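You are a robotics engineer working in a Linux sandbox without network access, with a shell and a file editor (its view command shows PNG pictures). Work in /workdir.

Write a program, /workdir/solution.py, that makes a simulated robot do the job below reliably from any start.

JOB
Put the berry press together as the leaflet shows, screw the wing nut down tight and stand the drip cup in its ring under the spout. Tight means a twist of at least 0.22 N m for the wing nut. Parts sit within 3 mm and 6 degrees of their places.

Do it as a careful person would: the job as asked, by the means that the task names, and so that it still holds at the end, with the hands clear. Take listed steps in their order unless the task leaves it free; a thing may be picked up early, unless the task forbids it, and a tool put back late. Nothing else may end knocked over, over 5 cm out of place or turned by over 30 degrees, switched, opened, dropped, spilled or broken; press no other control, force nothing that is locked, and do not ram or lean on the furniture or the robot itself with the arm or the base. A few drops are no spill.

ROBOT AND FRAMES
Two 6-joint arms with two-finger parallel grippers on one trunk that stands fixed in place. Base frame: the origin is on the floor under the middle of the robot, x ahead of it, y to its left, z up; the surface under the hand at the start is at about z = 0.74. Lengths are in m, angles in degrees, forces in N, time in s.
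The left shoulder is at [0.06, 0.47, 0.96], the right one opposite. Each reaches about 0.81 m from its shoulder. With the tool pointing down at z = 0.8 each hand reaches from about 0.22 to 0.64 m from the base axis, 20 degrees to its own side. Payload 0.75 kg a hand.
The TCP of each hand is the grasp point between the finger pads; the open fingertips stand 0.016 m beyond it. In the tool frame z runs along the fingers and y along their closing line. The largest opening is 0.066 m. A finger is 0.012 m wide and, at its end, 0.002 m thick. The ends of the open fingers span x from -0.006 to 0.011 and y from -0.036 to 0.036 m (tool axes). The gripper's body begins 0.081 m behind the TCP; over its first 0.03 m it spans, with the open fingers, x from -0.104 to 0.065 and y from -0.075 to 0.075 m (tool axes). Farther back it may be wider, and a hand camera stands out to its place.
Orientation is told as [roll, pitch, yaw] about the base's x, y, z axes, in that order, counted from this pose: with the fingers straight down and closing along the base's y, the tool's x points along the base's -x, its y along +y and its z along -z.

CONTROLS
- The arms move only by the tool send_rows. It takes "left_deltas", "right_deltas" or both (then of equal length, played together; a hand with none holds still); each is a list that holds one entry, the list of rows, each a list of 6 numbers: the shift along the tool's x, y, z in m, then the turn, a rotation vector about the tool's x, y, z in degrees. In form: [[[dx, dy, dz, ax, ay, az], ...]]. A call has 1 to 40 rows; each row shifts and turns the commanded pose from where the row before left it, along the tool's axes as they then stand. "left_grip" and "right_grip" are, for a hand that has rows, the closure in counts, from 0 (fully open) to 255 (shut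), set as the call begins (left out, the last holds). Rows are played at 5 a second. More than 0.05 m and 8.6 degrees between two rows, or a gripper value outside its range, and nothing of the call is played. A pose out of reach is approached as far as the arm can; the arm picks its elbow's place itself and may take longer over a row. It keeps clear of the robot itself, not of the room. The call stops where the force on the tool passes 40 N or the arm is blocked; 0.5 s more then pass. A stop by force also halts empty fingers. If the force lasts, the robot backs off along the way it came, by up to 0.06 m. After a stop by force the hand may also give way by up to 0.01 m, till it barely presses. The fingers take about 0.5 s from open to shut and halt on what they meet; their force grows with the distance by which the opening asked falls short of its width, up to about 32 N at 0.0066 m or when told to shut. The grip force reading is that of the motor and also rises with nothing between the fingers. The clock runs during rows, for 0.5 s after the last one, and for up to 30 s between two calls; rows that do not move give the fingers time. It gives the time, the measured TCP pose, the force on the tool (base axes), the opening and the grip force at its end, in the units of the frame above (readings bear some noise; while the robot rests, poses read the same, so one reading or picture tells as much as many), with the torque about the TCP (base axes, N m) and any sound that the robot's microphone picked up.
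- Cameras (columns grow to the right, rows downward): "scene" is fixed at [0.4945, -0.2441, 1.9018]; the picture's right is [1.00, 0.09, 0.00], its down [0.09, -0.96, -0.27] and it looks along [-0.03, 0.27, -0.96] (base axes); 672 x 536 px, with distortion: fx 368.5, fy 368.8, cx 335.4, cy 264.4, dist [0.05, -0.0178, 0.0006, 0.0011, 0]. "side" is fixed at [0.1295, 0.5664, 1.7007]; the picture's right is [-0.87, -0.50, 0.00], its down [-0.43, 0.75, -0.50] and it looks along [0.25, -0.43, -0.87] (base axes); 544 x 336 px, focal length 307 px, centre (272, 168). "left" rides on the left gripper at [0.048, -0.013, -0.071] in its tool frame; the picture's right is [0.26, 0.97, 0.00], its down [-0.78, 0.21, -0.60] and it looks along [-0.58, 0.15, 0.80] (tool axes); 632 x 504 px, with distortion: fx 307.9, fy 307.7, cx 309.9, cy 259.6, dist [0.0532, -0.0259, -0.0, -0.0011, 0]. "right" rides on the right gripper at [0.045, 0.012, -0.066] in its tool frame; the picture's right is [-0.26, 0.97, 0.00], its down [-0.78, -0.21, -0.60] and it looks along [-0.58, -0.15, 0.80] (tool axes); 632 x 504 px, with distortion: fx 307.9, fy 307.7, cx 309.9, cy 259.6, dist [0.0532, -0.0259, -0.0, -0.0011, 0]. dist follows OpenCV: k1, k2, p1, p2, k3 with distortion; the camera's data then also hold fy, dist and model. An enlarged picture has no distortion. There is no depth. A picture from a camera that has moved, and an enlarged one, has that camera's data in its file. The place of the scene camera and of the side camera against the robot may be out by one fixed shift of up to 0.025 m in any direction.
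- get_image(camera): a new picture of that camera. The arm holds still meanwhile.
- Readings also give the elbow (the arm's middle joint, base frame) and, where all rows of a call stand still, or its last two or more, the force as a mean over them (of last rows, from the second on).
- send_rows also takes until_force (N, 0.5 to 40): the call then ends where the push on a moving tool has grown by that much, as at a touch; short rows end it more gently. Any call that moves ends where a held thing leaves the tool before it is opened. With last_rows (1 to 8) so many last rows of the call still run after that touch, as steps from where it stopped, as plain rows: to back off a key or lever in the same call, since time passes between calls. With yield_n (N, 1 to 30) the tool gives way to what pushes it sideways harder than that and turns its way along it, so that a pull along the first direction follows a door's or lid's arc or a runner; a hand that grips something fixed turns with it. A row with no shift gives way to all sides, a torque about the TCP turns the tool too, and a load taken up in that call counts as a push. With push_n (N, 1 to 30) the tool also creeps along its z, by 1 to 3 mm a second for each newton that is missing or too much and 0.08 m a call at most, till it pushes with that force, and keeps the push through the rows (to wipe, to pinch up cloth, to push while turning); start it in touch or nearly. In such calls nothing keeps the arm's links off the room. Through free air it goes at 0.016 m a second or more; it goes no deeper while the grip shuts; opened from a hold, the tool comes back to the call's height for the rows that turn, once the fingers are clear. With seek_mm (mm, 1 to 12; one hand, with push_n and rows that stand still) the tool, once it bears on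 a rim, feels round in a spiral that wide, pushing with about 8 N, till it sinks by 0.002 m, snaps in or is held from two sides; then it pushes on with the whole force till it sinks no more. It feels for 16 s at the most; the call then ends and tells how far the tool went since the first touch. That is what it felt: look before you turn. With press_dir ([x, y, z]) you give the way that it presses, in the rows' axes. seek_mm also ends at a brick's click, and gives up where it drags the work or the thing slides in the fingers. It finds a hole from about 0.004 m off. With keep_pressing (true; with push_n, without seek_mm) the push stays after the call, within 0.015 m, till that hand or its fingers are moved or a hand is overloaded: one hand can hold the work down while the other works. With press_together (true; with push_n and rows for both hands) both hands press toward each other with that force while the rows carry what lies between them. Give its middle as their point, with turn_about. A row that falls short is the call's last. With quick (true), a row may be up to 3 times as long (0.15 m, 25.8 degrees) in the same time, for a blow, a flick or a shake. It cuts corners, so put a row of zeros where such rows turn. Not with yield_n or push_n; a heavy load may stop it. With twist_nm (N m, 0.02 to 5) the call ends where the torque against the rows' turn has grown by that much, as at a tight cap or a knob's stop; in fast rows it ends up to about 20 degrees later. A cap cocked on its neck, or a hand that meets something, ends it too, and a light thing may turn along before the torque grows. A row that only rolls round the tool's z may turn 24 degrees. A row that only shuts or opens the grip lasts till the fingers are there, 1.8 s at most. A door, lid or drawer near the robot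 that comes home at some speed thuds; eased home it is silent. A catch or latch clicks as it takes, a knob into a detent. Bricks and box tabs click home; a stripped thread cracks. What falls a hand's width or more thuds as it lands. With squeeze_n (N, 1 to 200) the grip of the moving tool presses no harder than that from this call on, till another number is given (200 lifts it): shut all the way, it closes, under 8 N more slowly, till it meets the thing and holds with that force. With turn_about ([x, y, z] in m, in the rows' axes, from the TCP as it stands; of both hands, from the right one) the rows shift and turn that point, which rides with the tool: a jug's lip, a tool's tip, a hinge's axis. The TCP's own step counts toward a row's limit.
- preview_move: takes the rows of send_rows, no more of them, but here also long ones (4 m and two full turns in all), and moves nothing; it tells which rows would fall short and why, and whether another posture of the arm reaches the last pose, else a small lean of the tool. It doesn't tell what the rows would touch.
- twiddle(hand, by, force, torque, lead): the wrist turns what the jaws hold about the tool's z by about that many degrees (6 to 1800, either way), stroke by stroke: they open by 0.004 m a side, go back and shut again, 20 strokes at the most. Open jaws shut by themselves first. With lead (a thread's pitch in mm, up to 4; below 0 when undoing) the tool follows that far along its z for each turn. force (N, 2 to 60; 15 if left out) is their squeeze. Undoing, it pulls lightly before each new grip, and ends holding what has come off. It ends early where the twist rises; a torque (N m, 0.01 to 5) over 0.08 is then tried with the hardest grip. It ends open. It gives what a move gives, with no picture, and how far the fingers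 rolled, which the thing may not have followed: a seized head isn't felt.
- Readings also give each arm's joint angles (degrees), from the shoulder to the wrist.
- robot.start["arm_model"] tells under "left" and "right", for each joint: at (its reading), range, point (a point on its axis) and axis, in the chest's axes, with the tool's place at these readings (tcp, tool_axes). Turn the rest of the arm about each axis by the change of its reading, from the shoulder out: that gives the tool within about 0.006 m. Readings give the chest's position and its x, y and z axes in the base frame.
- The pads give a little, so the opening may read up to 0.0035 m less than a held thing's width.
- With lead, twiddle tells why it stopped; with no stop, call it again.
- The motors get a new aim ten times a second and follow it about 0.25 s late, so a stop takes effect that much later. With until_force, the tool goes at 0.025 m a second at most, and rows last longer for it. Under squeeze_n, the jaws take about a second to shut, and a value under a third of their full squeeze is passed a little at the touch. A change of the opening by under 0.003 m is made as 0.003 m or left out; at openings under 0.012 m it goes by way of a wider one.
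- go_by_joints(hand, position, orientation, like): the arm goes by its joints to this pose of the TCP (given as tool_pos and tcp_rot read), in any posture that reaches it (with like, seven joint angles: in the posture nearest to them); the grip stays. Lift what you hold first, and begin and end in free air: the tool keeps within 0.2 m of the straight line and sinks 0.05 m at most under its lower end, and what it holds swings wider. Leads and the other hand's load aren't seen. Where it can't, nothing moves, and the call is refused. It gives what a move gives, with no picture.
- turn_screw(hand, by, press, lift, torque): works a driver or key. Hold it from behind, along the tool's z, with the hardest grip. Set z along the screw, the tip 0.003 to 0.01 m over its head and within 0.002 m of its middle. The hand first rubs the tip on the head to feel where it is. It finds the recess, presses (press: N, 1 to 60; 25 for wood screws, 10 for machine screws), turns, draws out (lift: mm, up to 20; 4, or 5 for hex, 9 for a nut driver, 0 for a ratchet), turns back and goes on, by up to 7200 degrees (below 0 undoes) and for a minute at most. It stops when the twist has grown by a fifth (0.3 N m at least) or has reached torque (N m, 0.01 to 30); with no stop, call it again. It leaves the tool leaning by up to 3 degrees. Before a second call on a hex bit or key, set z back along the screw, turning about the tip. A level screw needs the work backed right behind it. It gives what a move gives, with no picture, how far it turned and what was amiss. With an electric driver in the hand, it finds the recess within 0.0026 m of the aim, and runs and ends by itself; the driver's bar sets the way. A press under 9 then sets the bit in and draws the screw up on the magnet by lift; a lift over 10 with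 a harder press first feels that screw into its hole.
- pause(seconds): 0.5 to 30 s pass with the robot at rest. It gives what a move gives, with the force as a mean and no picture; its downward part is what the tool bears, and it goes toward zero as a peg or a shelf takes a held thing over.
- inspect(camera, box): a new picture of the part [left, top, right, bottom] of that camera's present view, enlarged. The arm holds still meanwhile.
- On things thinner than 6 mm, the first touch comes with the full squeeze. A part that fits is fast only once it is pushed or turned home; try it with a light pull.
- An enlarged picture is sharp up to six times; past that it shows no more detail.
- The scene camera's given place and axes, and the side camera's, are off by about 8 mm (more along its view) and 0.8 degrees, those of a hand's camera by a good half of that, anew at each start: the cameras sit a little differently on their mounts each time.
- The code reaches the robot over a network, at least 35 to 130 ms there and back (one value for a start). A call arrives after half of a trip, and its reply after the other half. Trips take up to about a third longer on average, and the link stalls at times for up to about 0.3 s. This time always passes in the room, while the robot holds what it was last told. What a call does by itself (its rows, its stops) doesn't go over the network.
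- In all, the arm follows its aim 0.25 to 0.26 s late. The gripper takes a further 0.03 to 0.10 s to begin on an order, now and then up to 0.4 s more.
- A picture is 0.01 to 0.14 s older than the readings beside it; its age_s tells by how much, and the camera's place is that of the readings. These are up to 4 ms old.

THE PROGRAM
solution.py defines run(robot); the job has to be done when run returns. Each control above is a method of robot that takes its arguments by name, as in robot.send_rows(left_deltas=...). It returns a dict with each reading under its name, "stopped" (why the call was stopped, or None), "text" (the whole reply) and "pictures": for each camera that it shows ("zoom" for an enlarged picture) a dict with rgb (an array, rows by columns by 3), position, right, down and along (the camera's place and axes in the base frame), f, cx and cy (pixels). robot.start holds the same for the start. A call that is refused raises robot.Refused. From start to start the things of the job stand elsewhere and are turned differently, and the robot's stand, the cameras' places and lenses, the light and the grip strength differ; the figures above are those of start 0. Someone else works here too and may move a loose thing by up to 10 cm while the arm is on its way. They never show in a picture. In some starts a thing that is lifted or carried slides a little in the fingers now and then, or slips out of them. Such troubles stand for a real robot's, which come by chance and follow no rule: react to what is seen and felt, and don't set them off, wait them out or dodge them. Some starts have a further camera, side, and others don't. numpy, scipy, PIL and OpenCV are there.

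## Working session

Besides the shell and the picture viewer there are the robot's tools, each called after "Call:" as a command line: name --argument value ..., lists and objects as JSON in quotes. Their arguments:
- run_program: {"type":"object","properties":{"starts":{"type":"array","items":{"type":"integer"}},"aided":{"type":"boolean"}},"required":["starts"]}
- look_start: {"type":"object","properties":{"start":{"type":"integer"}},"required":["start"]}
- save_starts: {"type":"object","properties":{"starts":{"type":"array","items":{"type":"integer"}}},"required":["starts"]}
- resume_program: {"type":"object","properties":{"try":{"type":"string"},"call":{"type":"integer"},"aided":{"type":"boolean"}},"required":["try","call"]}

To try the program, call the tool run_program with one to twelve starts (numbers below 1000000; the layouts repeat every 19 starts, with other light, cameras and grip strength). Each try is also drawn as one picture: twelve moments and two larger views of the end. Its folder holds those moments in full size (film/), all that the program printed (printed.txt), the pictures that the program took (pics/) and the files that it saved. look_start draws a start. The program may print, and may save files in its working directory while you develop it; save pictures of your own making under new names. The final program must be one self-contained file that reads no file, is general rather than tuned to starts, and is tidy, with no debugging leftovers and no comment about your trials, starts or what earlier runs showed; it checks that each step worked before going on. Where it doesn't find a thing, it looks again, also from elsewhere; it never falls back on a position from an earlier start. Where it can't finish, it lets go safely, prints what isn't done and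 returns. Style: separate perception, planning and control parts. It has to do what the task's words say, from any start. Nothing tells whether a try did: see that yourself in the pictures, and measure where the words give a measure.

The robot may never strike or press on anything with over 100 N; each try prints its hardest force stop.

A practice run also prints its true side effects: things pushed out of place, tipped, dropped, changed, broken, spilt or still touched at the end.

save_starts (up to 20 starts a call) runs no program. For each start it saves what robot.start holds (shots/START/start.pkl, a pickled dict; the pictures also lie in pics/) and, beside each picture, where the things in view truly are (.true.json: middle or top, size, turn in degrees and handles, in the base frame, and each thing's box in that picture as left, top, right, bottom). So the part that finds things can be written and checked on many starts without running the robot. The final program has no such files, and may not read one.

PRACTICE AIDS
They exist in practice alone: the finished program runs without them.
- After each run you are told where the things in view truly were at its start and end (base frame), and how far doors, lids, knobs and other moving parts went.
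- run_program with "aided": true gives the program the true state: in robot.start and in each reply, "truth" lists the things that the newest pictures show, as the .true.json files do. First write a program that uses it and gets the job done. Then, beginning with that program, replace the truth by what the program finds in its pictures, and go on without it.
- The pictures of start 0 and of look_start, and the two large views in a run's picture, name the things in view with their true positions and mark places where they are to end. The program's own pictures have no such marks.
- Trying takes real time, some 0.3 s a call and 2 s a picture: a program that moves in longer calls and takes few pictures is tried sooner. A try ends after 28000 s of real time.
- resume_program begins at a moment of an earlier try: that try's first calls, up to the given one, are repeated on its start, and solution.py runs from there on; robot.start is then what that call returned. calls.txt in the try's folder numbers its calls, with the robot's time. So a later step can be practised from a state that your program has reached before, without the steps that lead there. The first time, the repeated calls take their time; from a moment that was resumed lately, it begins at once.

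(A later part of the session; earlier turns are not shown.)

```bash
cd /workdir && cat src/30_vision.py
```

```text
# ======================================================================================
# Perception: pictures and model fitting
# ======================================================================================

# Colour classes after white balance: ranges of log(R/G), log(G/B) and of the brightness
# relative to the table top. The first two are corrected for the paling of bright colours.
COLOURS = {
    "red": ((0.50, 3.0), (-0.6, 0.7), (0.02, 1.4)),
    "wood": ((0.215, 0.50), (0.325, 0.85), (0.18, 2.2)),
    "tray": ((0.12, 0.26), (0.16, 0.35), (0.25, 1.2)),
    "brown": ((0.235, 0.65), (0.04, 0.37), (0.08, 1.0)),
    "brass": ((0.15, 0.70), (0.80, 4.0), (0.12, 2.0)),
    "pale": ((-0.10, 0.11), (-0.10, 0.20), (0.40, 3.0)),
    "paper": ((-0.10, 0.11), (-0.06, 0.20), (1.15, 3.0)),
    "steel": ((-0.12, 0.30), (-0.12, 0.30), (0.20, 3.0)),
    "black": ((-0.11, 0.13), (-0.11, 0.15), (0.0, 0.52)),
}
ORIENTATIONS = 8


def white_point(rgb):
    """Colour of the grey table top in a picture."""
    pixels = rgb[::3, ::3].reshape(-1, 3).astype(float) + 1
    tint, level = np.diff(np.log(pixels), axis=1), pixels.mean(1)
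    middle, lit = np.zeros(2), level > 0.42 * np.percentile(level, 97)
    for width in (0.2, 0.12, 0.07, 0.05):
        grey = lit & (np.abs(tint - middle).max(1) < width)
        if grey.sum() < 50:
            return np.full(3, np.percentile(level, 75))
        middle = np.median(tint[grey], axis=0)
    colour = np.exp(np.r_[0, np.cumsum(middle)])
    return colour / colour.mean() * np.percentile(level[grey], 40)


def exposed_white(rgb, tint):
    """The table's colour in a picture of a camera whose tint is known but whose exposure varies."""
    pixels = rgb[::3, ::3].reshape(-1, 3) / (tint / tint.mean()) + 1
    level = pixels.mean(1)
    grey = (np.abs(np.diff(np.log(pixels), axis=1)).max(1) < 0.06) & (level > 0.9 * level.mean())
    white = np.percentile(level[grey], 40) if grey.mean() > 0.03 else 1.55 * level.mean()
    return tint / tint.mean() * white


def colour_match(rgb, name):
    """How well white-balanced colours fit a class, from 0 to 1."""
    log, level = np.log(rgb + 0.03), (rgb[..., 0] + rgb[..., 1] + rgb[..., 2]) / 3
    gain = 0.7 + 0.55 * level
    values = (gain * (log[..., 0] - log[..., 1]), gain * (log[..., 1] - log[..., 2]), level)
    match = 1.0
    for value, (low, high), soft in zip(values, COLOURS[name], (0.05, 0.07, 0.08)):
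        match = match * np.clip(np.minimum(value - low, high - value) / soft + 0.5, 0, 1)
    return match


class View:
    """One picture with its camera. T takes the camera's axes to the base frame."""

    def __init__(self, picture, white, T=None, blur=0.7):
        self.raw = picture["rgb"]
        self.height, self.width = self.raw.shape[:2]
        self.rgb = cv2.GaussianBlur(self.raw.astype(np.float32) / np.float32(white), (0, 0), blur)
        self.focal = np.array([picture["f"], picture.get("fy", picture["f"])], float)
        self.centre = np.array([picture["cx"], picture["cy"]], float) - 0.5
        self.dist = np.array(picture.get("dist", np.zeros(5)), float)
        self.T = camera_frame(picture) if T is None else T
        self.usable = np.ones((self.height, self.width), bool)
        self._maps = {}

    @property
    def eye(self):
        return self.T[:3, 3]

    def depth(self, points):
        return (points - self.eye) @ self.T[:3, 2]

    def project(self, points):
        local = (np.asarray(points) - self.eye) @ self.T[:3, :3]
        depth = np.maximum(local[..., 2], 1e-4)
        x, y = local[..., 0] / depth, local[..., 1] / depth
        k1, k2, p1, p2, k3 = self.dist
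        r2 = np.minimum(x * x + y * y, 2.2)
        gain = 1 + r2 * (k1 + r2 * (k2 + r2 * k3))
        bent = np.stack([x * gain + 2 * p1 * x * y + p2 * (r2 + 2 * x * x),
                         y * gain + 2 * p2 * x * y + p1 * (r2 + 2 * y * y)], -1)
        return bent * self.focal + self.centre

    def rays(self, pixels):
        flat = (np.reshape(pixels, (-1, 1, 2)) - self.centre) / self.focal
        flat = cv2.undistortPoints(flat, np.eye(3), self.dist)[:, 0]
        return unit(np.c_[flat, np.ones(len(flat))] @ self.T[:3, :3].T)

    def at_height(self, pixels, z):
        rays = self.rays(pixels)
        return self.eye + rays * ((z - self.eye[2]) / np.minimum(rays[:, 2], -1e-3))[:, None]

    def scale(self, point):
        """Pixels per metre at a point."""
        return self.focal[0] / max(self.depth(point), 0.01)

    def shows(self, pixels, margin=2):
        u, v = np.rint(np.clip(np.moveaxis(pixels, -1, 0), -1e5, 1e5)).astype(int)
        inside = (u >= margin) & (v >= margin) & (u < self.width - margin) & (v < self.height - margin)
        return inside & self.usable[np.clip(v, 0, self.height - 1), np.clip(u, 0, self.width - 1)]

    def sample(self, image, pixels):
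        return cv2.remap(image, np.float32(pixels), None, cv2.INTER_LINEAR, borderMode=cv2.BORDER_REPLICATE)

    def window(self, point, half, resolution):
        """A small square view that looks straight at a point, and its pixels' places in this one."""
        R = turn_between(self.T[:3, 2], point - self.eye) @ self.T[:3, :3]
        size, focal = 2 * half + 1, resolution * np.linalg.norm(point - self.eye)
        line = (np.arange(2 * size) - size + 0.5) / (2 * focal)
        points = self.eye + np.dstack([*np.meshgrid(line, line), np.ones((2 * size, 2 * size))]) @ R.T
        pixels = np.float32(self.project(points))
        rgb, pixels = (cv2.resize(image, (size, size), interpolation=cv2.INTER_AREA)
                       for image in (self.sample(self.rgb, pixels), pixels))
        window = View(dict(rgb=rgb, f=focal, cx=size / 2, cy=size / 2), 1, frame(self.eye, R), blur=0.4)
        window.usable = self.shows(pixels)
        return window, pixels

    def outline(self, shape, T):
        """Mask of the pixels that the hulls of a shape's solids cover."""
        mask = np.zeros((self.height, self.width), np.uint8)
        for solid in shape.solids:
            corners = apply(T, solid.corners)
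            if self.depth(corners).min() > 0.01:
                cv2.fillConvexPoly(mask, cv2.convexHull(np.int32(self.project(corners).round())), 1)
        return mask > 0

    def colour_map(self, name):
        if name not in self._maps:
            self._maps[name] = colour_match(self.rgb, name).astype(np.float32)
        return self._maps[name]

    def edge_maps(self):
        """For each edge direction, how near each pixel is to such an edge (0 to 1)."""
        if "edges" not in self._maps:
            level = self.rgb.mean(2) + 0.08
            mix = np.float32([[1 / 3, 1 / 3, 1 / 3], [1, -1, 0], [0, 1, -1]])
            channels = self.rgb @ mix.T
            gx, gy = (cv2.Sobel(channels, cv2.CV_32F, i, 1 - i) / (4 * level[..., None]) for i in (1, 0))
            xx, xy, yy = (gx * gx).sum(2), (gx * gy).sum(2), (gy * gy).sum(2)
            size = np.sqrt(np.hypot(xx - yy, 2 * xy))
            strength = np.clip((size - 0.03) / (size + 0.05), 0, 1) * self.usable
            direction = np.arctan2(2 * xy, xx - yy)
            self._maps["edges"] = np.stack([
                cv2.GaussianBlur(strength * np.maximum(np.cos(direction - k * 2 * math.pi / ORIENTATIONS), 0) ** 2,
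                                 (0, 0), 1.0) for k in range(ORIENTATIONS)]).astype(np.float32)
        return self._maps["edges"]


def camera_frame(picture):
    axes = np.array([picture["right"], picture["down"], picture["along"]], float).T
    return frame(picture["position"], Rotation.from_matrix(axes).as_matrix())


class Contour:
    """The edge points of a shape that a view can see, with their normals in the picture.

    A normal points off the shape at an outline and toward the darker face at a crease.
    """

    def __init__(self, view, shape, T, others=(), most=400):
        eye = apply(inverse(T), view.eye)
        rows = shape.edges(eye)
        to_eye = unit(eye - rows[:, :3])
        facing = np.c_[(rows[:, 6:9] * to_eye).sum(1), (rows[:, 9:12] * to_eye).sum(1)]
        light = np.c_[rows[:, 6:9] @ T[2, :3], rows[:, 9:12] @ T[2, :3]]
        crease = facing.min(1) > 0
        faint = (np.abs(light[:, 0] - light[:, 1]) < 0.45) | (facing.min(1) < 0.06)
        keep = (facing.max(1) > 0) & ~(crease & faint)
        keep &= np.abs((rows[:, 3:6] * to_eye).sum(1)) < 0.97
        self.possible = max(keep.sum(), 1)
        world = apply(T, rows[:, :3])
        keep &= (view.depth(world) > 0.01) & view.shows(view.project(world), 4)
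        index = np.flatnonzero(keep)
        lifted = apply(T, rows[index, :3] + 0.35 * MM * (rows[index, 6:9] + rows[index, 9:12] + to_eye[index]))
        for solid, place in ((shape, T), *others):
            back = inverse(place)
            clear = ~solid.blocks_view(apply(back, lifted), apply(back, view.eye))
            index, lifted = index[clear], lifted[clear]
        self.seen = len(index)
        if len(index) > most:
            index = index[np.linspace(0, len(index) - 1, most).astype(int)]
        rows, facing, light, self.crease = rows[index], facing[index], light[index], crease[index]
        first = np.where(self.crease, light[:, 0] > light[:, 1], facing[:, 0] > facing[:, 1])
        own = np.where(first[:, None], rows[:, 6:9], rows[:, 9:12])
        other = np.where(first[:, None], rows[:, 9:12], rows[:, 6:9])
        self.on_top = np.where(first, light[:, 0], light[:, 1]) > 0.8
        self.colours = [(name, rows[:, 12] == k) for k, name in enumerate(shape.colours)]
        self.local, self.points = rows[:, :3], apply(T, rows[:, :3])
        self.pixels = view.project(self.points)
        tangent = unit(view.project(apply(T, self.local + 1e-4 * rows[:, 3:6])) - self.pixels)
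        self.normals = np.c_[-tangent[:, 1], tangent[:, 0]]
        off_face = other + own * np.where(self.crease, -(own * other).sum(1), 1)[:, None]
        outward = view.project(apply(T, self.local + 1e-4 * off_face)) - self.pixels
        self.normals *= np.where((outward * self.normals).sum(1) < 0, -1, 1)[:, None]

    def __len__(self):
        return len(self.points)

    def jacobian(self, view, origin):
        """Motion of each point along its normal, in pixels, per step of the shape."""
        rate = np.stack([((view.project(self.points + 1e-5 * axis) - self.pixels) * self.normals).sum(1)
                         for axis in np.eye(3)], 1) / 1e-5
        return np.c_[rate, np.cross(self.points - origin, rate)]

    def candidates(self, view, reach):
        """Offsets and weights of the picture's edges along each normal."""
        steps = np.arange(-reach - 4, reach + 5)
        line = self.pixels[:, None] + steps[:, None] * self.normals[:, None]
        across = 1.3 * np.c_[-self.normals[:, 1], self.normals[:, 0]][:, None]
        rgb = sum(view.sample(view.rgb, line + side * across) for side in (-1, 0, 1)) / 3
        change, mean = rgb[:, 2:] - rgb[:, :-2], (rgb[:, 2:] + rgb[:, :-2]) / 2 + 0.06
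        level = mean.mean(2)
        darker = -change.mean(2) / level
        tint = np.linalg.norm(change + darker[..., None] * mean, axis=2) / level
        size = np.hypot(darker, 2.5 * tint)
        before, here, after = size[:, 1:-3], size[:, 2:-2], size[:, 3:-1]
        match = np.zeros(rgb.shape[:2])
        for name, chosen in self.colours:
            match[chosen] = colour_match(rgb[chosen], name)
        inner, outer = np.maximum(match[:, :-6], match[:, 1:-5]), np.maximum(match[:, 5:-1], match[:, 6:])
        wrong_way = np.where(darker[:, 2:-2] < 0, outer, 0) * np.where(self.crease | self.on_top, 0.85, 0.2)[:, None]
        weight = np.clip((here - 0.02) / (here + 0.05), 0, 1) * (0.15 + 0.85 * inner) * (1 - wrong_way)
        weight *= np.where(self.crease[:, None], 0.3 + 0.7 * outer, 1 - 0.3 * outer)
        weight *= (here > before) & (here >= after) & view.shows(line[:, 3:-3])
        offset = steps[3:-3] + 0.5 * (after - before) / np.maximum(2 * here - before - after, 1e-6)
        best = np.argsort(-weight, axis=1)[:, :3 + reach // 4]
        return np.take_along_axis(offset, best, 1), np.take_along_axis(weight, best, 1)


class Fit:
    """Result of fitting a shape to a picture."""

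    def __init__(self, T, cov, quality=0.0, seen=0.0):
        self.T, self.cov, self.quality, self.seen = T, cov, quality, seen
        self.merit = quality * min(1.0, 0.4 + 0.8 * seen)

    def sigma(self):
        return np.sqrt(np.diag(self.cov))


def best_step(J, offsets, weights, cov, mean, reach):
    """Random search for the step that puts the most contour points on edges."""
    random = np.random.default_rng(0)
    grid = np.arange(-reach - 1, reach + 2)
    information, middle, width = np.linalg.inv(cov), mean, cov
    best = np.zeros(6)
    for blur in (0.3 * reach, 0.2 * reach, 0.13 * reach, 0.08 * reach):
        table = (weights[..., None] * np.exp(-0.5 * ((grid - offsets[..., None]) / max(blur, 1.0)) ** 2)).max(1)
        table[:, [0, -1]] = 0
        steps = np.vstack([best, middle + random.standard_normal((500, 6)) @ np.linalg.cholesky(width).T])
        cells = np.clip(np.rint(steps @ J.T) + reach + 1, 0, len(grid) - 1).astype(int)
        away = steps - mean
        score = table[np.arange(len(J)), cells].mean(1) - 0.003 * ((away @ information) * away).sum(1)
        elite = steps[np.argsort(-score)[:30]]
        best, middle, width = elite[0], elite[:10].mean(0), np.cov(elite.T) + 0.01 * cov
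    return best


def refine(view, shape, T, cov, others=(), start=None, reach=None):
    """Fits a shape's edges to the picture, given a prior pose T and its covariance."""
    prior, information = T, np.linalg.inv(cov)
    T = T if start is None else start
    fit = Fit(T, cov)
    for stage, widths in enumerate(((2.5, 1.8), (1.8, 1.3, 1.0), (1.0, 0.8, 0.8))):
        contour = Contour(view, shape, T, others, 200 if stage == 0 else 400)
        if len(contour) < 12:
            return Fit(prior, cov)
        J, mean = contour.jacobian(view, T[:3, 3]), step_between(T, prior)
        doubt = np.percentile(np.sqrt(((J @ cov) * J).sum(1)), 80)
        span = int(np.clip(2.5 * doubt if reach is None else reach, 4, 30)) if stage == 0 else 4
        offsets, weights = contour.candidates(view, span)
        step = np.zeros(6)
        if span > 4:
            narrowed = cov * min(1.0, (span / (2.5 * doubt)) ** 2)
            step = best_step(J, offsets, weights, narrowed, mean if start is None else step, span)
        trust = min(1.0, 50 / len(contour)) / 0.5 ** 2
        for width in widths:
            support = weights * np.exp(-0.5 * ((offsets - (J @ step)[:, None]) / width) ** 2)
            target = np.take_along_axis(offsets, support.argmax(1)[:, None], 1)[:, 0]
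            weighted = J.T * (support.max(1) * trust)
            total = weighted @ J + information
            step = np.linalg.solve(total, weighted @ target + information @ mean)
        T = moved(T, step)
        found = (weights * (np.abs(offsets - (J @ step)[:, None]) < 1.2)).max(1)
        fit = Fit(T, np.linalg.inv(total), np.minimum(found / 0.4, 1).mean(), contour.seen / contour.possible)
    return fit


def thorough_fit(view, shape, T, cov, others=(), start=None, reach=None, hops=12):
    """Refines a pose, then hops along the directions that the picture pins down least, in case a better fit lies there."""
    random, information = np.random.default_rng(0), np.linalg.inv(cov)

    def rated(fit):
        away = step_between(T, fit.T)
        fit.merit -= 0.002 * away @ information @ away
        return fit

    best = rated(refine(view, shape, T, cov, others, start, reach))
    for hop in range(hops):
        loose = np.linalg.inv(0.5 * information + np.linalg.inv(best.cov) / (100, 400, 1600)[hop % 3])
        step = np.linalg.cholesky(loose) @ random.standard_normal(6) * (hop < hops - 1)
        fit = rated(refine(view, shape, T, cov, others, moved(best.T, step), 7))
        best = fit if fit.merit > best.merit else best
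    return best


def slide_search(view, shape, poses, radius, others=(), worth=None, resolution=550):
    """Slides the contour of each pose over the picture; returns (score, pose) pairs, best first.

    The poses lie close together and slide level. worth weighs the picture's pixels.
    """
    middle = np.mean([apply(T, shape.middle) for T in poses], axis=0)
    reach, half = int(radius * resolution) + 1, int((radius + 1.3 * shape.radius) * resolution) + 8
    window, source = view.window(middle, half, resolution)
    weight = 1.0 if worth is None else view.sample(worth, source)
    size = (2 * reach + 1,) * 2
    edges, colours = (sliding_window_view(maps, size, axis=(1, 2)) for maps in (
        window.edge_maps(), np.stack([window.colour_map(name) * weight for name in shape.colours])))
    remoteness = 0.03 * (np.square(np.indices(size) - reach)).sum(0) / reach ** 2
    results = []
    for T in poses:
        contour = Contour(window, shape, T, others, 64)
        if len(contour) < 12:
            continue

        def at(offset):
            corner = np.rint(contour.pixels + offset * contour.normals).astype(int) - reach
            return np.clip(corner, 0, window.width - size[0]).T[::-1]

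        bins = np.rint(np.arctan2(*contour.normals.T[::-1]) * ORIENTATIONS / math.pi).astype(int) % ORIENTATIONS
        kinds = np.argmax([chosen for _, chosen in contour.colours], axis=0)
        inside, outside = colours[(kinds, *at(-1.3))], colours[(kinds, *at(2.2))]
        outside[~contour.crease] = 1 - outside[~contour.crease]
        edge = edges[(bins, *at(0))]
        score = (0.2 * edge + inside * (0.8 * edge + 0.25 * outside)).mean(0)
        score *= min(1.0, 0.5 + 0.7 * contour.seen / contour.possible)
        row, column = np.unravel_index(np.argmax(score - remoteness), size)
        point = apply(T, shape.middle)
        place = window.at_height(window.project(point) + [column - reach, row - reach], point[2])[0]
        results.append((score[row, column], shifted(T, place - point)))
    return sorted(results, key=lambda pair: -pair[0])
```

```bash
cd /workdir && cat src/32_mosaic.py src/35_calibration.py src/36_world.py src/37_detect.py src/38_eyes.py
```

```text
def overhead_picture(wide, tiles, scale=1250):
    """Joins enlarged pictures of the scene camera into one that looks straight down on the table."""
    whole = View(wide, np.ones(3))
    eye, size = whole.eye, np.array([1.7, 0.8]) * scale
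    width, height = size.astype(int)
    picture = dict(rgb=np.zeros((height, width, 3), np.uint8), position=eye, right=-Y, down=-X, along=-Z,
                   f=scale * (eye[2] - TABLE_Z), cx=(0.85 - eye[1]) * scale, cy=(0.92 - eye[0]) * scale)
    grid = np.stack(np.meshgrid(np.arange(4.5, width, 10), np.arange(4.5, height, 10)), -1)
    table = View(picture, np.ones(3)).at_height(grid, TABLE_Z).reshape(*grid.shape[:2], 3)

    def pixels_in(view):
        return cv2.resize(np.float32(view.project(table)), (width, height), interpolation=cv2.INTER_LINEAR)

    base = whole.sample(np.float32(whole.raw), pixels_in(whole))
    total, weights = base * 1e-3, np.full((height, width), 1e-3, np.float32)
    for tile in tiles:
        view = View(tile, np.ones(3))
        u, v = cv2.split(pixels_in(view))
        weight = np.clip(np.minimum(np.minimum(u, view.width - 1 - u), np.minimum(v, view.height - 1 - v)), 0, 20)
        x, y, w, h = cv2.boundingRect(np.uint8(weight > 0))
        if min(w, h) > 20:
            part = np.s_[y:y + h, x:x + w]
            rgb = view.sample(np.float32(view.raw), np.dstack([u[part], v[part]]))
            gain = np.median(((base[part] + 2) / (rgb + 2))[::4, ::4][weight[part][::4, ::4] > 0], axis=0)
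            total[part] += rgb * gain * weight[part][..., None]
            weights[part] += weight[part]
    picture["rgb"] = np.uint8(np.clip(total / weights[..., None], 0, 255))
    return picture
class Calibration:
    """Kalman filter for the errors of the joints' readings and of the scene camera's place.

    Its state also holds the pose of the press, which serves as the common landmark.
    """

    PARTS = {"left": slice(0, 6), "right": slice(6, 12), "scene": slice(12, 18), "press": slice(18, 24)}
    UNMODELLED = (1.5 * MM, 0.45 * DEG)

    def __init__(self, scene, press):
        self.offsets = {hand: np.zeros(6) for hand in HANDS}
        self.scene, self.press = scene, press
        joints = np.diag((np.array([1.2, 1.2, 1.2, 2.5, 2.0, 1.5]) * DEG) ** 2)
        self.cov = block_diag(joints, joints, spread(15 * MM, 1 * DEG),
                              spread((40 * MM, 40 * MM, 1 * MM), (0.05 * DEG, 0.05 * DEG, 6 * DEG)))

    def sensitivity(self, arm, T, own):
        """How a body at T seems to move, seen from an arm or the scene camera, per error of the state."""
        H = np.zeros((6, 24))
        if arm is None:
            name, origin, J = "scene", self.scene[:3, 3], np.eye(6)
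        else:
            name, origin, J = arm.name, arm.pose[:3, 3], arm.kin.jacobian(arm.q)
        H[:, self.PARTS[name]] = -lever(T[:3, 3] - origin) @ J
        if own is None:
            H[:, self.PARTS["press"]] = np.eye(6)
        return H

    def doubt(self, arm, T, own=None):
        """Covariance of the apparent pose of the press, or of another body whose own covariance is given."""
        H = self.sensitivity(arm, T, own)
        cov = H @ self.cov @ H.T + (0 if own is None else own)
        if arm is None:
            return cov + spread(0.3 * MM, 0.2 * DEG)
        return cov + spread_about(T, arm.pose[:3, 3], spread(*self.UNMODELLED))

    def learn(self, arm, fit, T, own=None):
        """Takes in a fit that had T and its doubt() as the prior."""
        prior = self.doubt(arm, T, own)
        gain = self.cov @ self.sensitivity(arm, T, own).T @ np.linalg.inv(prior)
        change = gain @ step_between(T, fit.T)
        self.cov = self.cov - gain @ (prior - fit.cov) @ gain.T
        for hand in HANDS:
            self.offsets[hand] = self.offsets[hand] + change[self.PARTS[hand]]
        self.scene = moved(self.scene, change[self.PARTS["scene"]])
        self.press = moved(self.press, change[self.PARTS["press"]])
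class Item:
    """A thing on the table: a fixture, or a part if it has a kind.

    A placed part is built in. A fresh one has been measured from close by.
    """

    def __init__(self, shape, T, kind=None):
        self.shape, self.T, self.kind = shape, T, kind
        self.placed = False
        self.fresh = False

    @property
    def middle(self):
        return apply(self.T, self.shape.middle)

    def distance(self, points):
        return self.shape.distance(apply(inverse(self.T), points))


class World:
    """What is known of the things on the table."""

    def __init__(self, calibration):
        self.calibration = calibration
        self.fixtures, self.parts = [], []
        self.press_item = Item(PRESS_BULK, calibration.press)

    @property
    def press(self):
        return self.calibration.press

    def items(self, without=()):
        self.press_item.T = self.press
        return [item for item in [self.press_item] + self.fixtures + self.parts if item not in without]

    def sights(self, without=()):
        """Shapes and poses of what may hide something."""
        return [(item.shape, item.T) for item in self.items(without)]

    def ground(self, points, slabs_only=False):
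        """Height of the table, or of a low fixture on it, under each point."""
        levels = TABLE_Z + np.arange(0.5, 22) * MM
        probes = np.repeat(np.array(points, float)[..., None, :], len(levels), axis=-2)
        probes[..., 2] = levels
        inside = np.any([solid.distance(apply(inverse(item.T), probes)) < 0 for item in self.items(self.parts)
                         for solid in item.shape.solids[:1 if slabs_only else None]], axis=0)
        return TABLE_Z + (inside * np.arange(1, len(levels) + 1)).max(-1) * MM

    def rest(self, kind, T, eye):
        """The pose moved along the line of sight onto the ground, and tipped as the ground demands."""
        for _ in range(2):
            points, middle = apply(T, kind.points), apply(T, kind.shape.middle)
            if kind is STAVE or kind is WASHER:
                lowest = points[points[:, 2] < points[:, 2].min() + 3 * MM]
                gaps = lowest[:, 2] - np.percentile(self.ground(lowest, kind is STAVE), 65 if kind is STAVE else 95)
            else:
                gaps, arms = points[:, 2] - self.ground(points), np.c_[np.ones(len(points)), (points - middle)[:, :2]]
                plane = linprog([1, 0, 0], -arms, gaps, bounds=[(None, None), (-0.4, 0.4), (-0.4, 0.4)]).x
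                T, gaps = turned_about(T, middle, [plane[2], -plane[1], 0]), gaps + arms[:, 1:] @ plane[1:]
            T = shifted(T, (middle - eye) / (eye[2] - middle[2]) * gaps.min())
        return T

    def misfit(self, kind, T):
        """How far a part that rests on the table or a slab seems to float over it, by errors of measuring."""
        points = apply(T, kind.points)
        lowest = points[points[:, 2] < points[:, 2].min() + 3 * MM]
        gap = lowest[:, 2].min() - np.percentile(self.ground(lowest, slabs_only=True), 65)
        return gap if abs(gap) < 5 * MM else 0.0

    def props_up(self, kind, T):
        """Whether anything stands near enough to the raised part of a leaning body to bear it."""
        points = apply(T, kind.points)
        points = points[points[:, 2] > points[:, 2].min() + 7 * MM]
        return any(item.distance(points).min() < 6 * MM for item in self.items())
ON_TABLE = spread((5 * MM, 5 * MM, 1 * MM), (0.1 * DEG, 0.1 * DEG, 2 * DEG))


def find_press(view):
    """A first calibration from the press in the overhead view, or None."""
    mask = cv2.morphologyEx(np.uint8(view.colour_map("red") > 0.5), cv2.MORPH_OPEN, np.ones((5, 5)))
    _, _, stats, middles = cv2.connectedComponentsWithStats(mask)
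    for k in np.argsort(-stats[1:, 4])[:2] + 1:
        place = view.at_height(middles[k], TABLE_Z + DISH_FLOOR)[0] - DISH_FLOOR * Z
        poses = [upright(place, yaw * DEG) for yaw in range(0, 360, 6)]
        for _, T in slide_search(view, PRESS, poses, 25 * MM, resolution=400)[:1]:
            calibration = Calibration(view.T, T)
            fit = refine(view, PRESS, T, calibration.doubt(None, T), reach=10)
            if fit.quality > 0.55:
                calibration.learn(None, fit, T)
                return calibration
    return None


def find_fixtures(view, world):
    """Finds the two trays beside the press and the leaflet behind it. The trays level the scene camera."""
    calibration, found = world.calibration, []
    for shape, places in ((RACK, [(-0.3, 0)]), (TRAY, [(0.33, 0)]), (LEAFLET, [(-0.22, 0.27), (0, 0.27), (0.22, 0.27)])):
        view.T, hits = calibration.scene, []
        for x, y in places:
            poses = [world.press @ upright([x, y, 0], yaw * DEG) for yaw in range(-21, 22, 3)]
            hits += slide_search(view, shape, poses, 130 * MM, resolution=300)[:1]
        for _, T in sorted(hits, key=lambda pair: -pair[0])[:1]:
            fit = refine(view, shape, T, calibration.doubt(None, T, ON_TABLE), reach=14)
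            if fit.quality > 0.45:
                found.append((shape, inverse(view.T) @ fit.T))
                if shape is not LEAFLET:
                    calibration.learn(None, fit, T, ON_TABLE)
    view.T = calibration.scene
    for shape, seen in found:
        T = view.T @ seen
        world.fixtures.append(Item(shape, upright([*T[:2, 3], TABLE_Z], heading(T))))


def fit_resting(view, world, kind, T, others, worth):
    """Refines a rough pose of a part on the table, and rates how well it explains the picture."""
    lying = T[2, 2] < 0.9
    for again in range(2):
        start = world.rest(kind, T, view.eye)
        slope = 7 * DEG if lying else 1 * DEG + 0.3 * angle_between(start[:3, 2], Z)
        cov = spread_about(start, start[:3, 3] if lying else apply(start, kind.shape.middle),
                           spread((3 * MM, 3 * MM, 1.5 * MM), (slope, slope, 6 * DEG)))
        fit = refine(view, kind.shape, start, cov, others)
        T = fit.T
        if fit.merit < 0.35:
            break
        if kind is HOOP and not again:
            turns = [T @ upright((0, 0, 0), yaw * DEG) for yaw in range(0, 180, 3)]
            T = slide_search(view, LUGS, turns, 0, resolution=1000)[0][1]
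    contour = Contour(view, kind.shape, fit.T, others, 100)
    if len(contour) < 12:
        return Fit(T, cov)
    fit.merit *= min(1.0, 0.15 + view.sample(worth, (contour.pixels - 3 * contour.normals)[None]).mean())
    if kind is STAVE:
        beyond = (contour.pixels + 4 * contour.normals)[None]
        outside = view.sample(np.uint8(view.outline(kind.shape, fit.T)), beyond) == 0
        spill = view.sample(view.colour_map(kind.colour), beyond) * (view.sample(worth, beyond) > 0.9)
        fit.merit *= 1 - 0.6 * spill[outside].sum() / (outside.sum() + 1)
        if 0.12 < fit.T[2, 2] < 0.9 and not world.props_up(kind, fit.T):
            fit.merit *= 0.8
    inside = np.min([item.distance(apply(fit.T, kind.points)) for item in world.items()], axis=0) < -1.5 * MM
    fit.merit *= 1 - min(0.5, 2 * inside.mean())
    return fit


def detect(view, world, kind, lying=False, least=0.5):
    """Adds to the world the parts of a kind that it lacks and that the view shows."""
    worth = np.ones((view.height, view.width), np.float32)
    for item in world.items():
        if item.kind or item.shape in (PRESS_BULK, LEAFLET):
            worth[view.outline(item.shape, item.T)] = 0.0 if item.kind is kind else 0.45
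    cell = float(np.clip(4 * MM * (view.eye[2] - TABLE_Z) / kind.height, 25 * MM, 110 * MM))
    cells = [np.array([x, y, TABLE_Z]) for x in np.arange(0.16 + cell, 0.8 + cell, 1.8 * cell)
             for y in np.arange(-0.8 + cell, 0.8 + cell, 1.8 * cell)]
    hunches = {}
    while sum(part.kind is kind for part in world.parts) < kind.count:
        others, fresh = world.sights(), cv2.integral(view.colour_map(kind.colour) * (worth > 0.9))
        for k, place in enumerate(cells):
            if k not in hunches:
                hunches[k] = [fit_resting(view, world, kind, T, others, worth)
                              for T in rough_poses(view, kind, place, cell, lying, worth, fresh)]
        best = max(itertools.chain(*hunches.values()), key=lambda fit: fit.merit, default=None)
        if best is None or best.merit < least:
            return
        part = Item(kind.shape, best.T, kind)
        part.merit = best.merit  #D
        world.parts.append(part)
        worth[view.outline(part.shape, part.T)] = 0
        hunches = {k: fits for k, fits in hunches.items()
                   if all(np.linalg.norm(apply(fit.T, kind.shape.middle) - part.middle) > 55 * MM for fit in fits)}


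def rough_poses(view, kind, place, cell, lying, worth, fresh):
    """Likely poses of a kind near a place. fresh sums up the unexplained pixels of its colour."""
    middle = place + Z * kind.height / 2
    pixel, scale = view.project(middle), view.scale(middle)
    (u0, v0), (u1, v1) = (np.clip(pixel + side * cell * scale, 0, (view.width, view.height)).astype(int)
                          for side in (-1, 1))
    if view.depth(middle) < 0.05 or fresh[v1, u1] - fresh[v0, u1] - fresh[v1, u0] + fresh[v0, u0] < 1e-4 * scale ** 2:
        return []
    found = []
    for postures in kind.postures if lying else kind.postures[:1]:
        poses = [frame(place - R @ kind.shape.middle * [1, 1, 0] + Z * (4 * MM - (kind.shape.corners @ R[2]).min()), R)
                 for R in postures]
        found += slide_search(view, kind.shape, poses, cell, worth=worth)[:3 if kind is STAVE else 1]
    bar = max([0.25] + [0.75 * score for score, _ in found])
    return [T for score, T in found if score > bar]


def detect_all(view, world):
    """Looks for all missing parts: first those that are plain to see, then the doubtful ones."""
    for kind in (PLATE, SIEVE, CUP, SPACER, WASHER, NUT, HOOP, STAVE):
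        detect(view, world, kind, least=0.66 if kind is STAVE else 0.5)
    detect(view, world, STAVE, lying=True, least=0.42)
class Eyes:
    """Takes pictures and keeps the world up to date."""

    def __init__(self, robot):
        self.robot, self.world = robot, None
        self.tints = {hand: white_point(robot.start["pictures"][hand]["rgb"]) for hand in HANDS}
        self.scene_used = None

    def overhead(self):
        """A sharp view of the whole table, joined from enlarged pictures of the scene camera."""
        wide = self.robot.get_image(camera="scene")["pictures"]["scene"]
        whole = View(wide, 1)
        pixels = whole.project(np.array(list(itertools.product((0.18, 0.84), (-0.8, 0.8), (TABLE_Z, TABLE_Z + 0.08)))))
        full = np.array([whole.width, whole.height])
        size = full // 3.5
        low, high = np.clip(pixels.min(0), 0, full - size), np.clip(pixels.max(0), size, full)
        counts = np.ceil((high - low - 8) / (size - 8)).astype(int)
        corners = itertools.product(*(np.linspace(low[k], high[k] - size[k], counts[k]) for k in range(2)))
        tiles = [self.robot.inspect(camera="scene", box=[int(value) for value in (*corner, *(corner + size))])
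                 ["pictures"]["zoom"] for corner in np.floor(list(corners))]
        picture = overhead_picture(wide, tiles)
        return View(picture, white_point(picture["rgb"][250:750, 400:1700]))

    def survey(self):
        """Finds the press and the fixtures at first, and every time the parts that are not yet in place."""
        view = self.overhead()
        if self.world is None:
            calibration = find_press(view)
            if calibration is None:
                raise Trouble("the press is not to be seen")
            self.world = World(calibration)
        if not self.world.fixtures:
            find_fixtures(view, self.world)
        view.T = self.world.calibration.scene
        self.world.parts = [part for part in self.world.parts if part.placed]
        detect_all(view, self.world)
        self.scene_used = view.T
        snap("survey", view, [(item.shape, item.T) for item in self.world.fixtures + self.world.parts])  #D

    def settle_survey(self):
        """Moves what the survey found by what has since been learnt of the scene camera's place."""
        change = self.world.calibration.scene @ inverse(self.scene_used)
        for item in self.world.fixtures + self.world.parts:
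            shift = apply(change, item.T[:3, 3]) - item.T[:3, 3]
            item.T = moved(item.T, np.r_[shift[:2], 0, 0, 0, heading(change)])

    def hand_view(self, arm):
        picture = arm.picture()
        return View(picture, exposed_white(picture["rgb"], self.tints[arm.name]), arm.pose @ arm.camera)

    def hiding(self, arm, without=()):
        """What may hide something from a hand's camera."""
        own = [(fingers(round(arm.opening / MM)), arm.pose)]
        if arm.held is not None and arm.held not in without:
            own.append((arm.held.shape, arm.pose @ inverse(arm.grasp)))
        return own + self.world.sights([*without, arm.held])

    def learn_mount(self, arm, views):
        """Corrects the place of a hand's camera by the outline of the open fingers, which are dark in all views."""
        level = np.clip(np.max([view.rgb.mean(2) for view in views], axis=0), 0.33, 0.75) - 0.25
        view = copy.copy(views[0])
        view.rgb, view.T = np.dstack([level] * 3), arm.given_camera
        cov = spread_about(np.eye(4), view.eye, spread((5 * MM, 5 * MM, 8 * MM), 0.5 * DEG, view.T[:3, :3]))
        shape, fit = fingers(round(arm.opening / MM)), Fit(np.eye(4), cov)
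        for reach in (30, 30, 12):
            fit = refine(view, shape, np.eye(4), cov, start=fit.T, reach=reach)
        log("mount", arm.name, round(fit.quality, 2), rs(step_between(np.eye(4), fit.T)))  #D
        if fit.quality > 0.6:
            arm.camera = inverse(fit.T) @ arm.given_camera

    def see_press(self, arm, view, radius=0.0):
        """The press as it appears to this arm now."""
        T, others = self.world.press, self.hiding(arm, [self.world.press_item])
        cov, start = self.world.calibration.doubt(arm, T), T
        if radius:
            for _, start in slide_search(view, PRESS, [T], radius, others, resolution=400):
                start = refine(view, PRESS, T, cov, others, start, reach=25).T
        fit = refine(view, PRESS, T, cov, others, start)
        log("press", round(fit.quality, 2), round(fit.seen, 2), rs(step_between(T, fit.T)), r1(fit.sigma()[:3], d=2))  #D
        return fit

    def calibrate(self, arm, view):
        """Learns the arm's errors from a look at the press."""
        view.T = arm.pose @ arm.camera
        fit = self.see_press(arm, view, 45 * MM)
        snap("calibrate", view, [(PRESS, fit.T)], self.hiding(arm, [self.world.press_item]))  #D
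        if fit.quality > 0.5:
            self.world.calibration.learn(arm, fit, self.world.press)
        return fit.quality > 0.5

    def see_item(self, arm, view, item):
        """The best fit of a thing on the table near where it is thought to be."""
        others, guesses = self.hiding(arm, [item]), [item.T]
        if item.fresh:
            shift, slope, radius = 1.5 * MM, 1.5 * DEG, 6 * MM
        else:
            shift, slope, radius = 4 * MM, 1 * DEG + min(6 * DEG, 0.5 * angle_between(item.T[:3, 2], Z)), 18 * MM
            guesses += self.other_leans(item)
        fits = []
        for guess in guesses:
            own = spread_about(guess, apply(guess, item.shape.middle), spread(shift, (slope, slope, 4 * DEG)))
            cov = self.world.calibration.doubt(arm, guess, own)
            for _, start in slide_search(view, item.shape, [guess], radius, others, resolution=600):
                fit = refine(view, item.shape, guess, cov, others, start, reach=6 * MM * view.scale(item.middle))
                fits.append(refine(view, item.shape, guess, cov, others, fit.T, reach=5))
        return max(fits, key=lambda fit: fit.merit, default=Fit(item.T, None))

    def other_leans(self, item):
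        """Poses that the scene camera can hardly tell from the one it gave."""
        up, eye = item.T[:3, 2], self.world.calibration.scene[:3, 3]
        lean = angle_between(up, Z)
        if item.kind is None or lean < 8 * DEG:
            return []
        leans = np.array([45, 60, 75, 90]) * DEG if lean > 30 * DEG else [0.0]
        return [self.world.rest(item.kind, turned_about(item.T, item.middle, unit(np.cross(Z, up)) * (other - lean)), eye)
                for other in leans]

    def see_part(self, arm, part, neighbours=False):
        """Measures a loose part from close by, and if asked the things round it."""
        view = self.hand_view(arm)
        keep("part", view=view, pose=arm.pose, T=part.T, kind=part.kind.name, truth=DBG["truth"]) if DBG.get("keep") else 0  #D
        fit = self.see_item(arm, view, part)
        log("see", part.kind.name, round(fit.quality, 2), round(fit.seen, 2), rs(step_between(part.T, fit.T)))  #D
        snap(f"see {fit.quality:.2f}", view, [(part.shape, fit.T)], self.hiding(arm, [part]))  #D
        if fit.merit < 0.45:
            raise Lost(f"the {part.kind.name} is not where it was")
        part.T, part.fresh = fit.T, True
        for item in self.world.fixtures + self.world.parts if neighbours else ():
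            if item is not part and not item.placed and item.distance(part.middle[None])[0] < 90 * MM:
                fit = self.see_item(arm, view, item)
                if fit.quality > 0.6 and fit.seen > (0.5 if item.kind else 0.2):
                    item.T = fit.T

    def see_held(self, arm, view):
        """Measures how the part sits in the fingers."""
        part, T = arm.held, arm.pose @ inverse(arm.grasp)
        own = spread((2.5 * MM, 1 * MM, 2.5 * MM), (2.5 * DEG, 5 * DEG, 2 * DEG), arm.pose[:3, :3])
        cov, others = spread_about(T, apply(arm.pose, PAD), own), self.hiding(arm, [part])
        fit = refine(view, part.shape, T, cov, others)
        fit = refine(view, part.shape, T, cov, others, fit.T, reach=6)
        log("held", round(fit.quality, 2), round(fit.seen, 2), rs(step_between(inverse(arm.grasp), inverse(arm.pose) @ fit.T)), r1(fit.sigma()[:3], d=2))  #D
        if fit.quality > 0.45:
            arm.grasp = inverse(fit.T) @ arm.pose
        return fit.quality > 0.45
```

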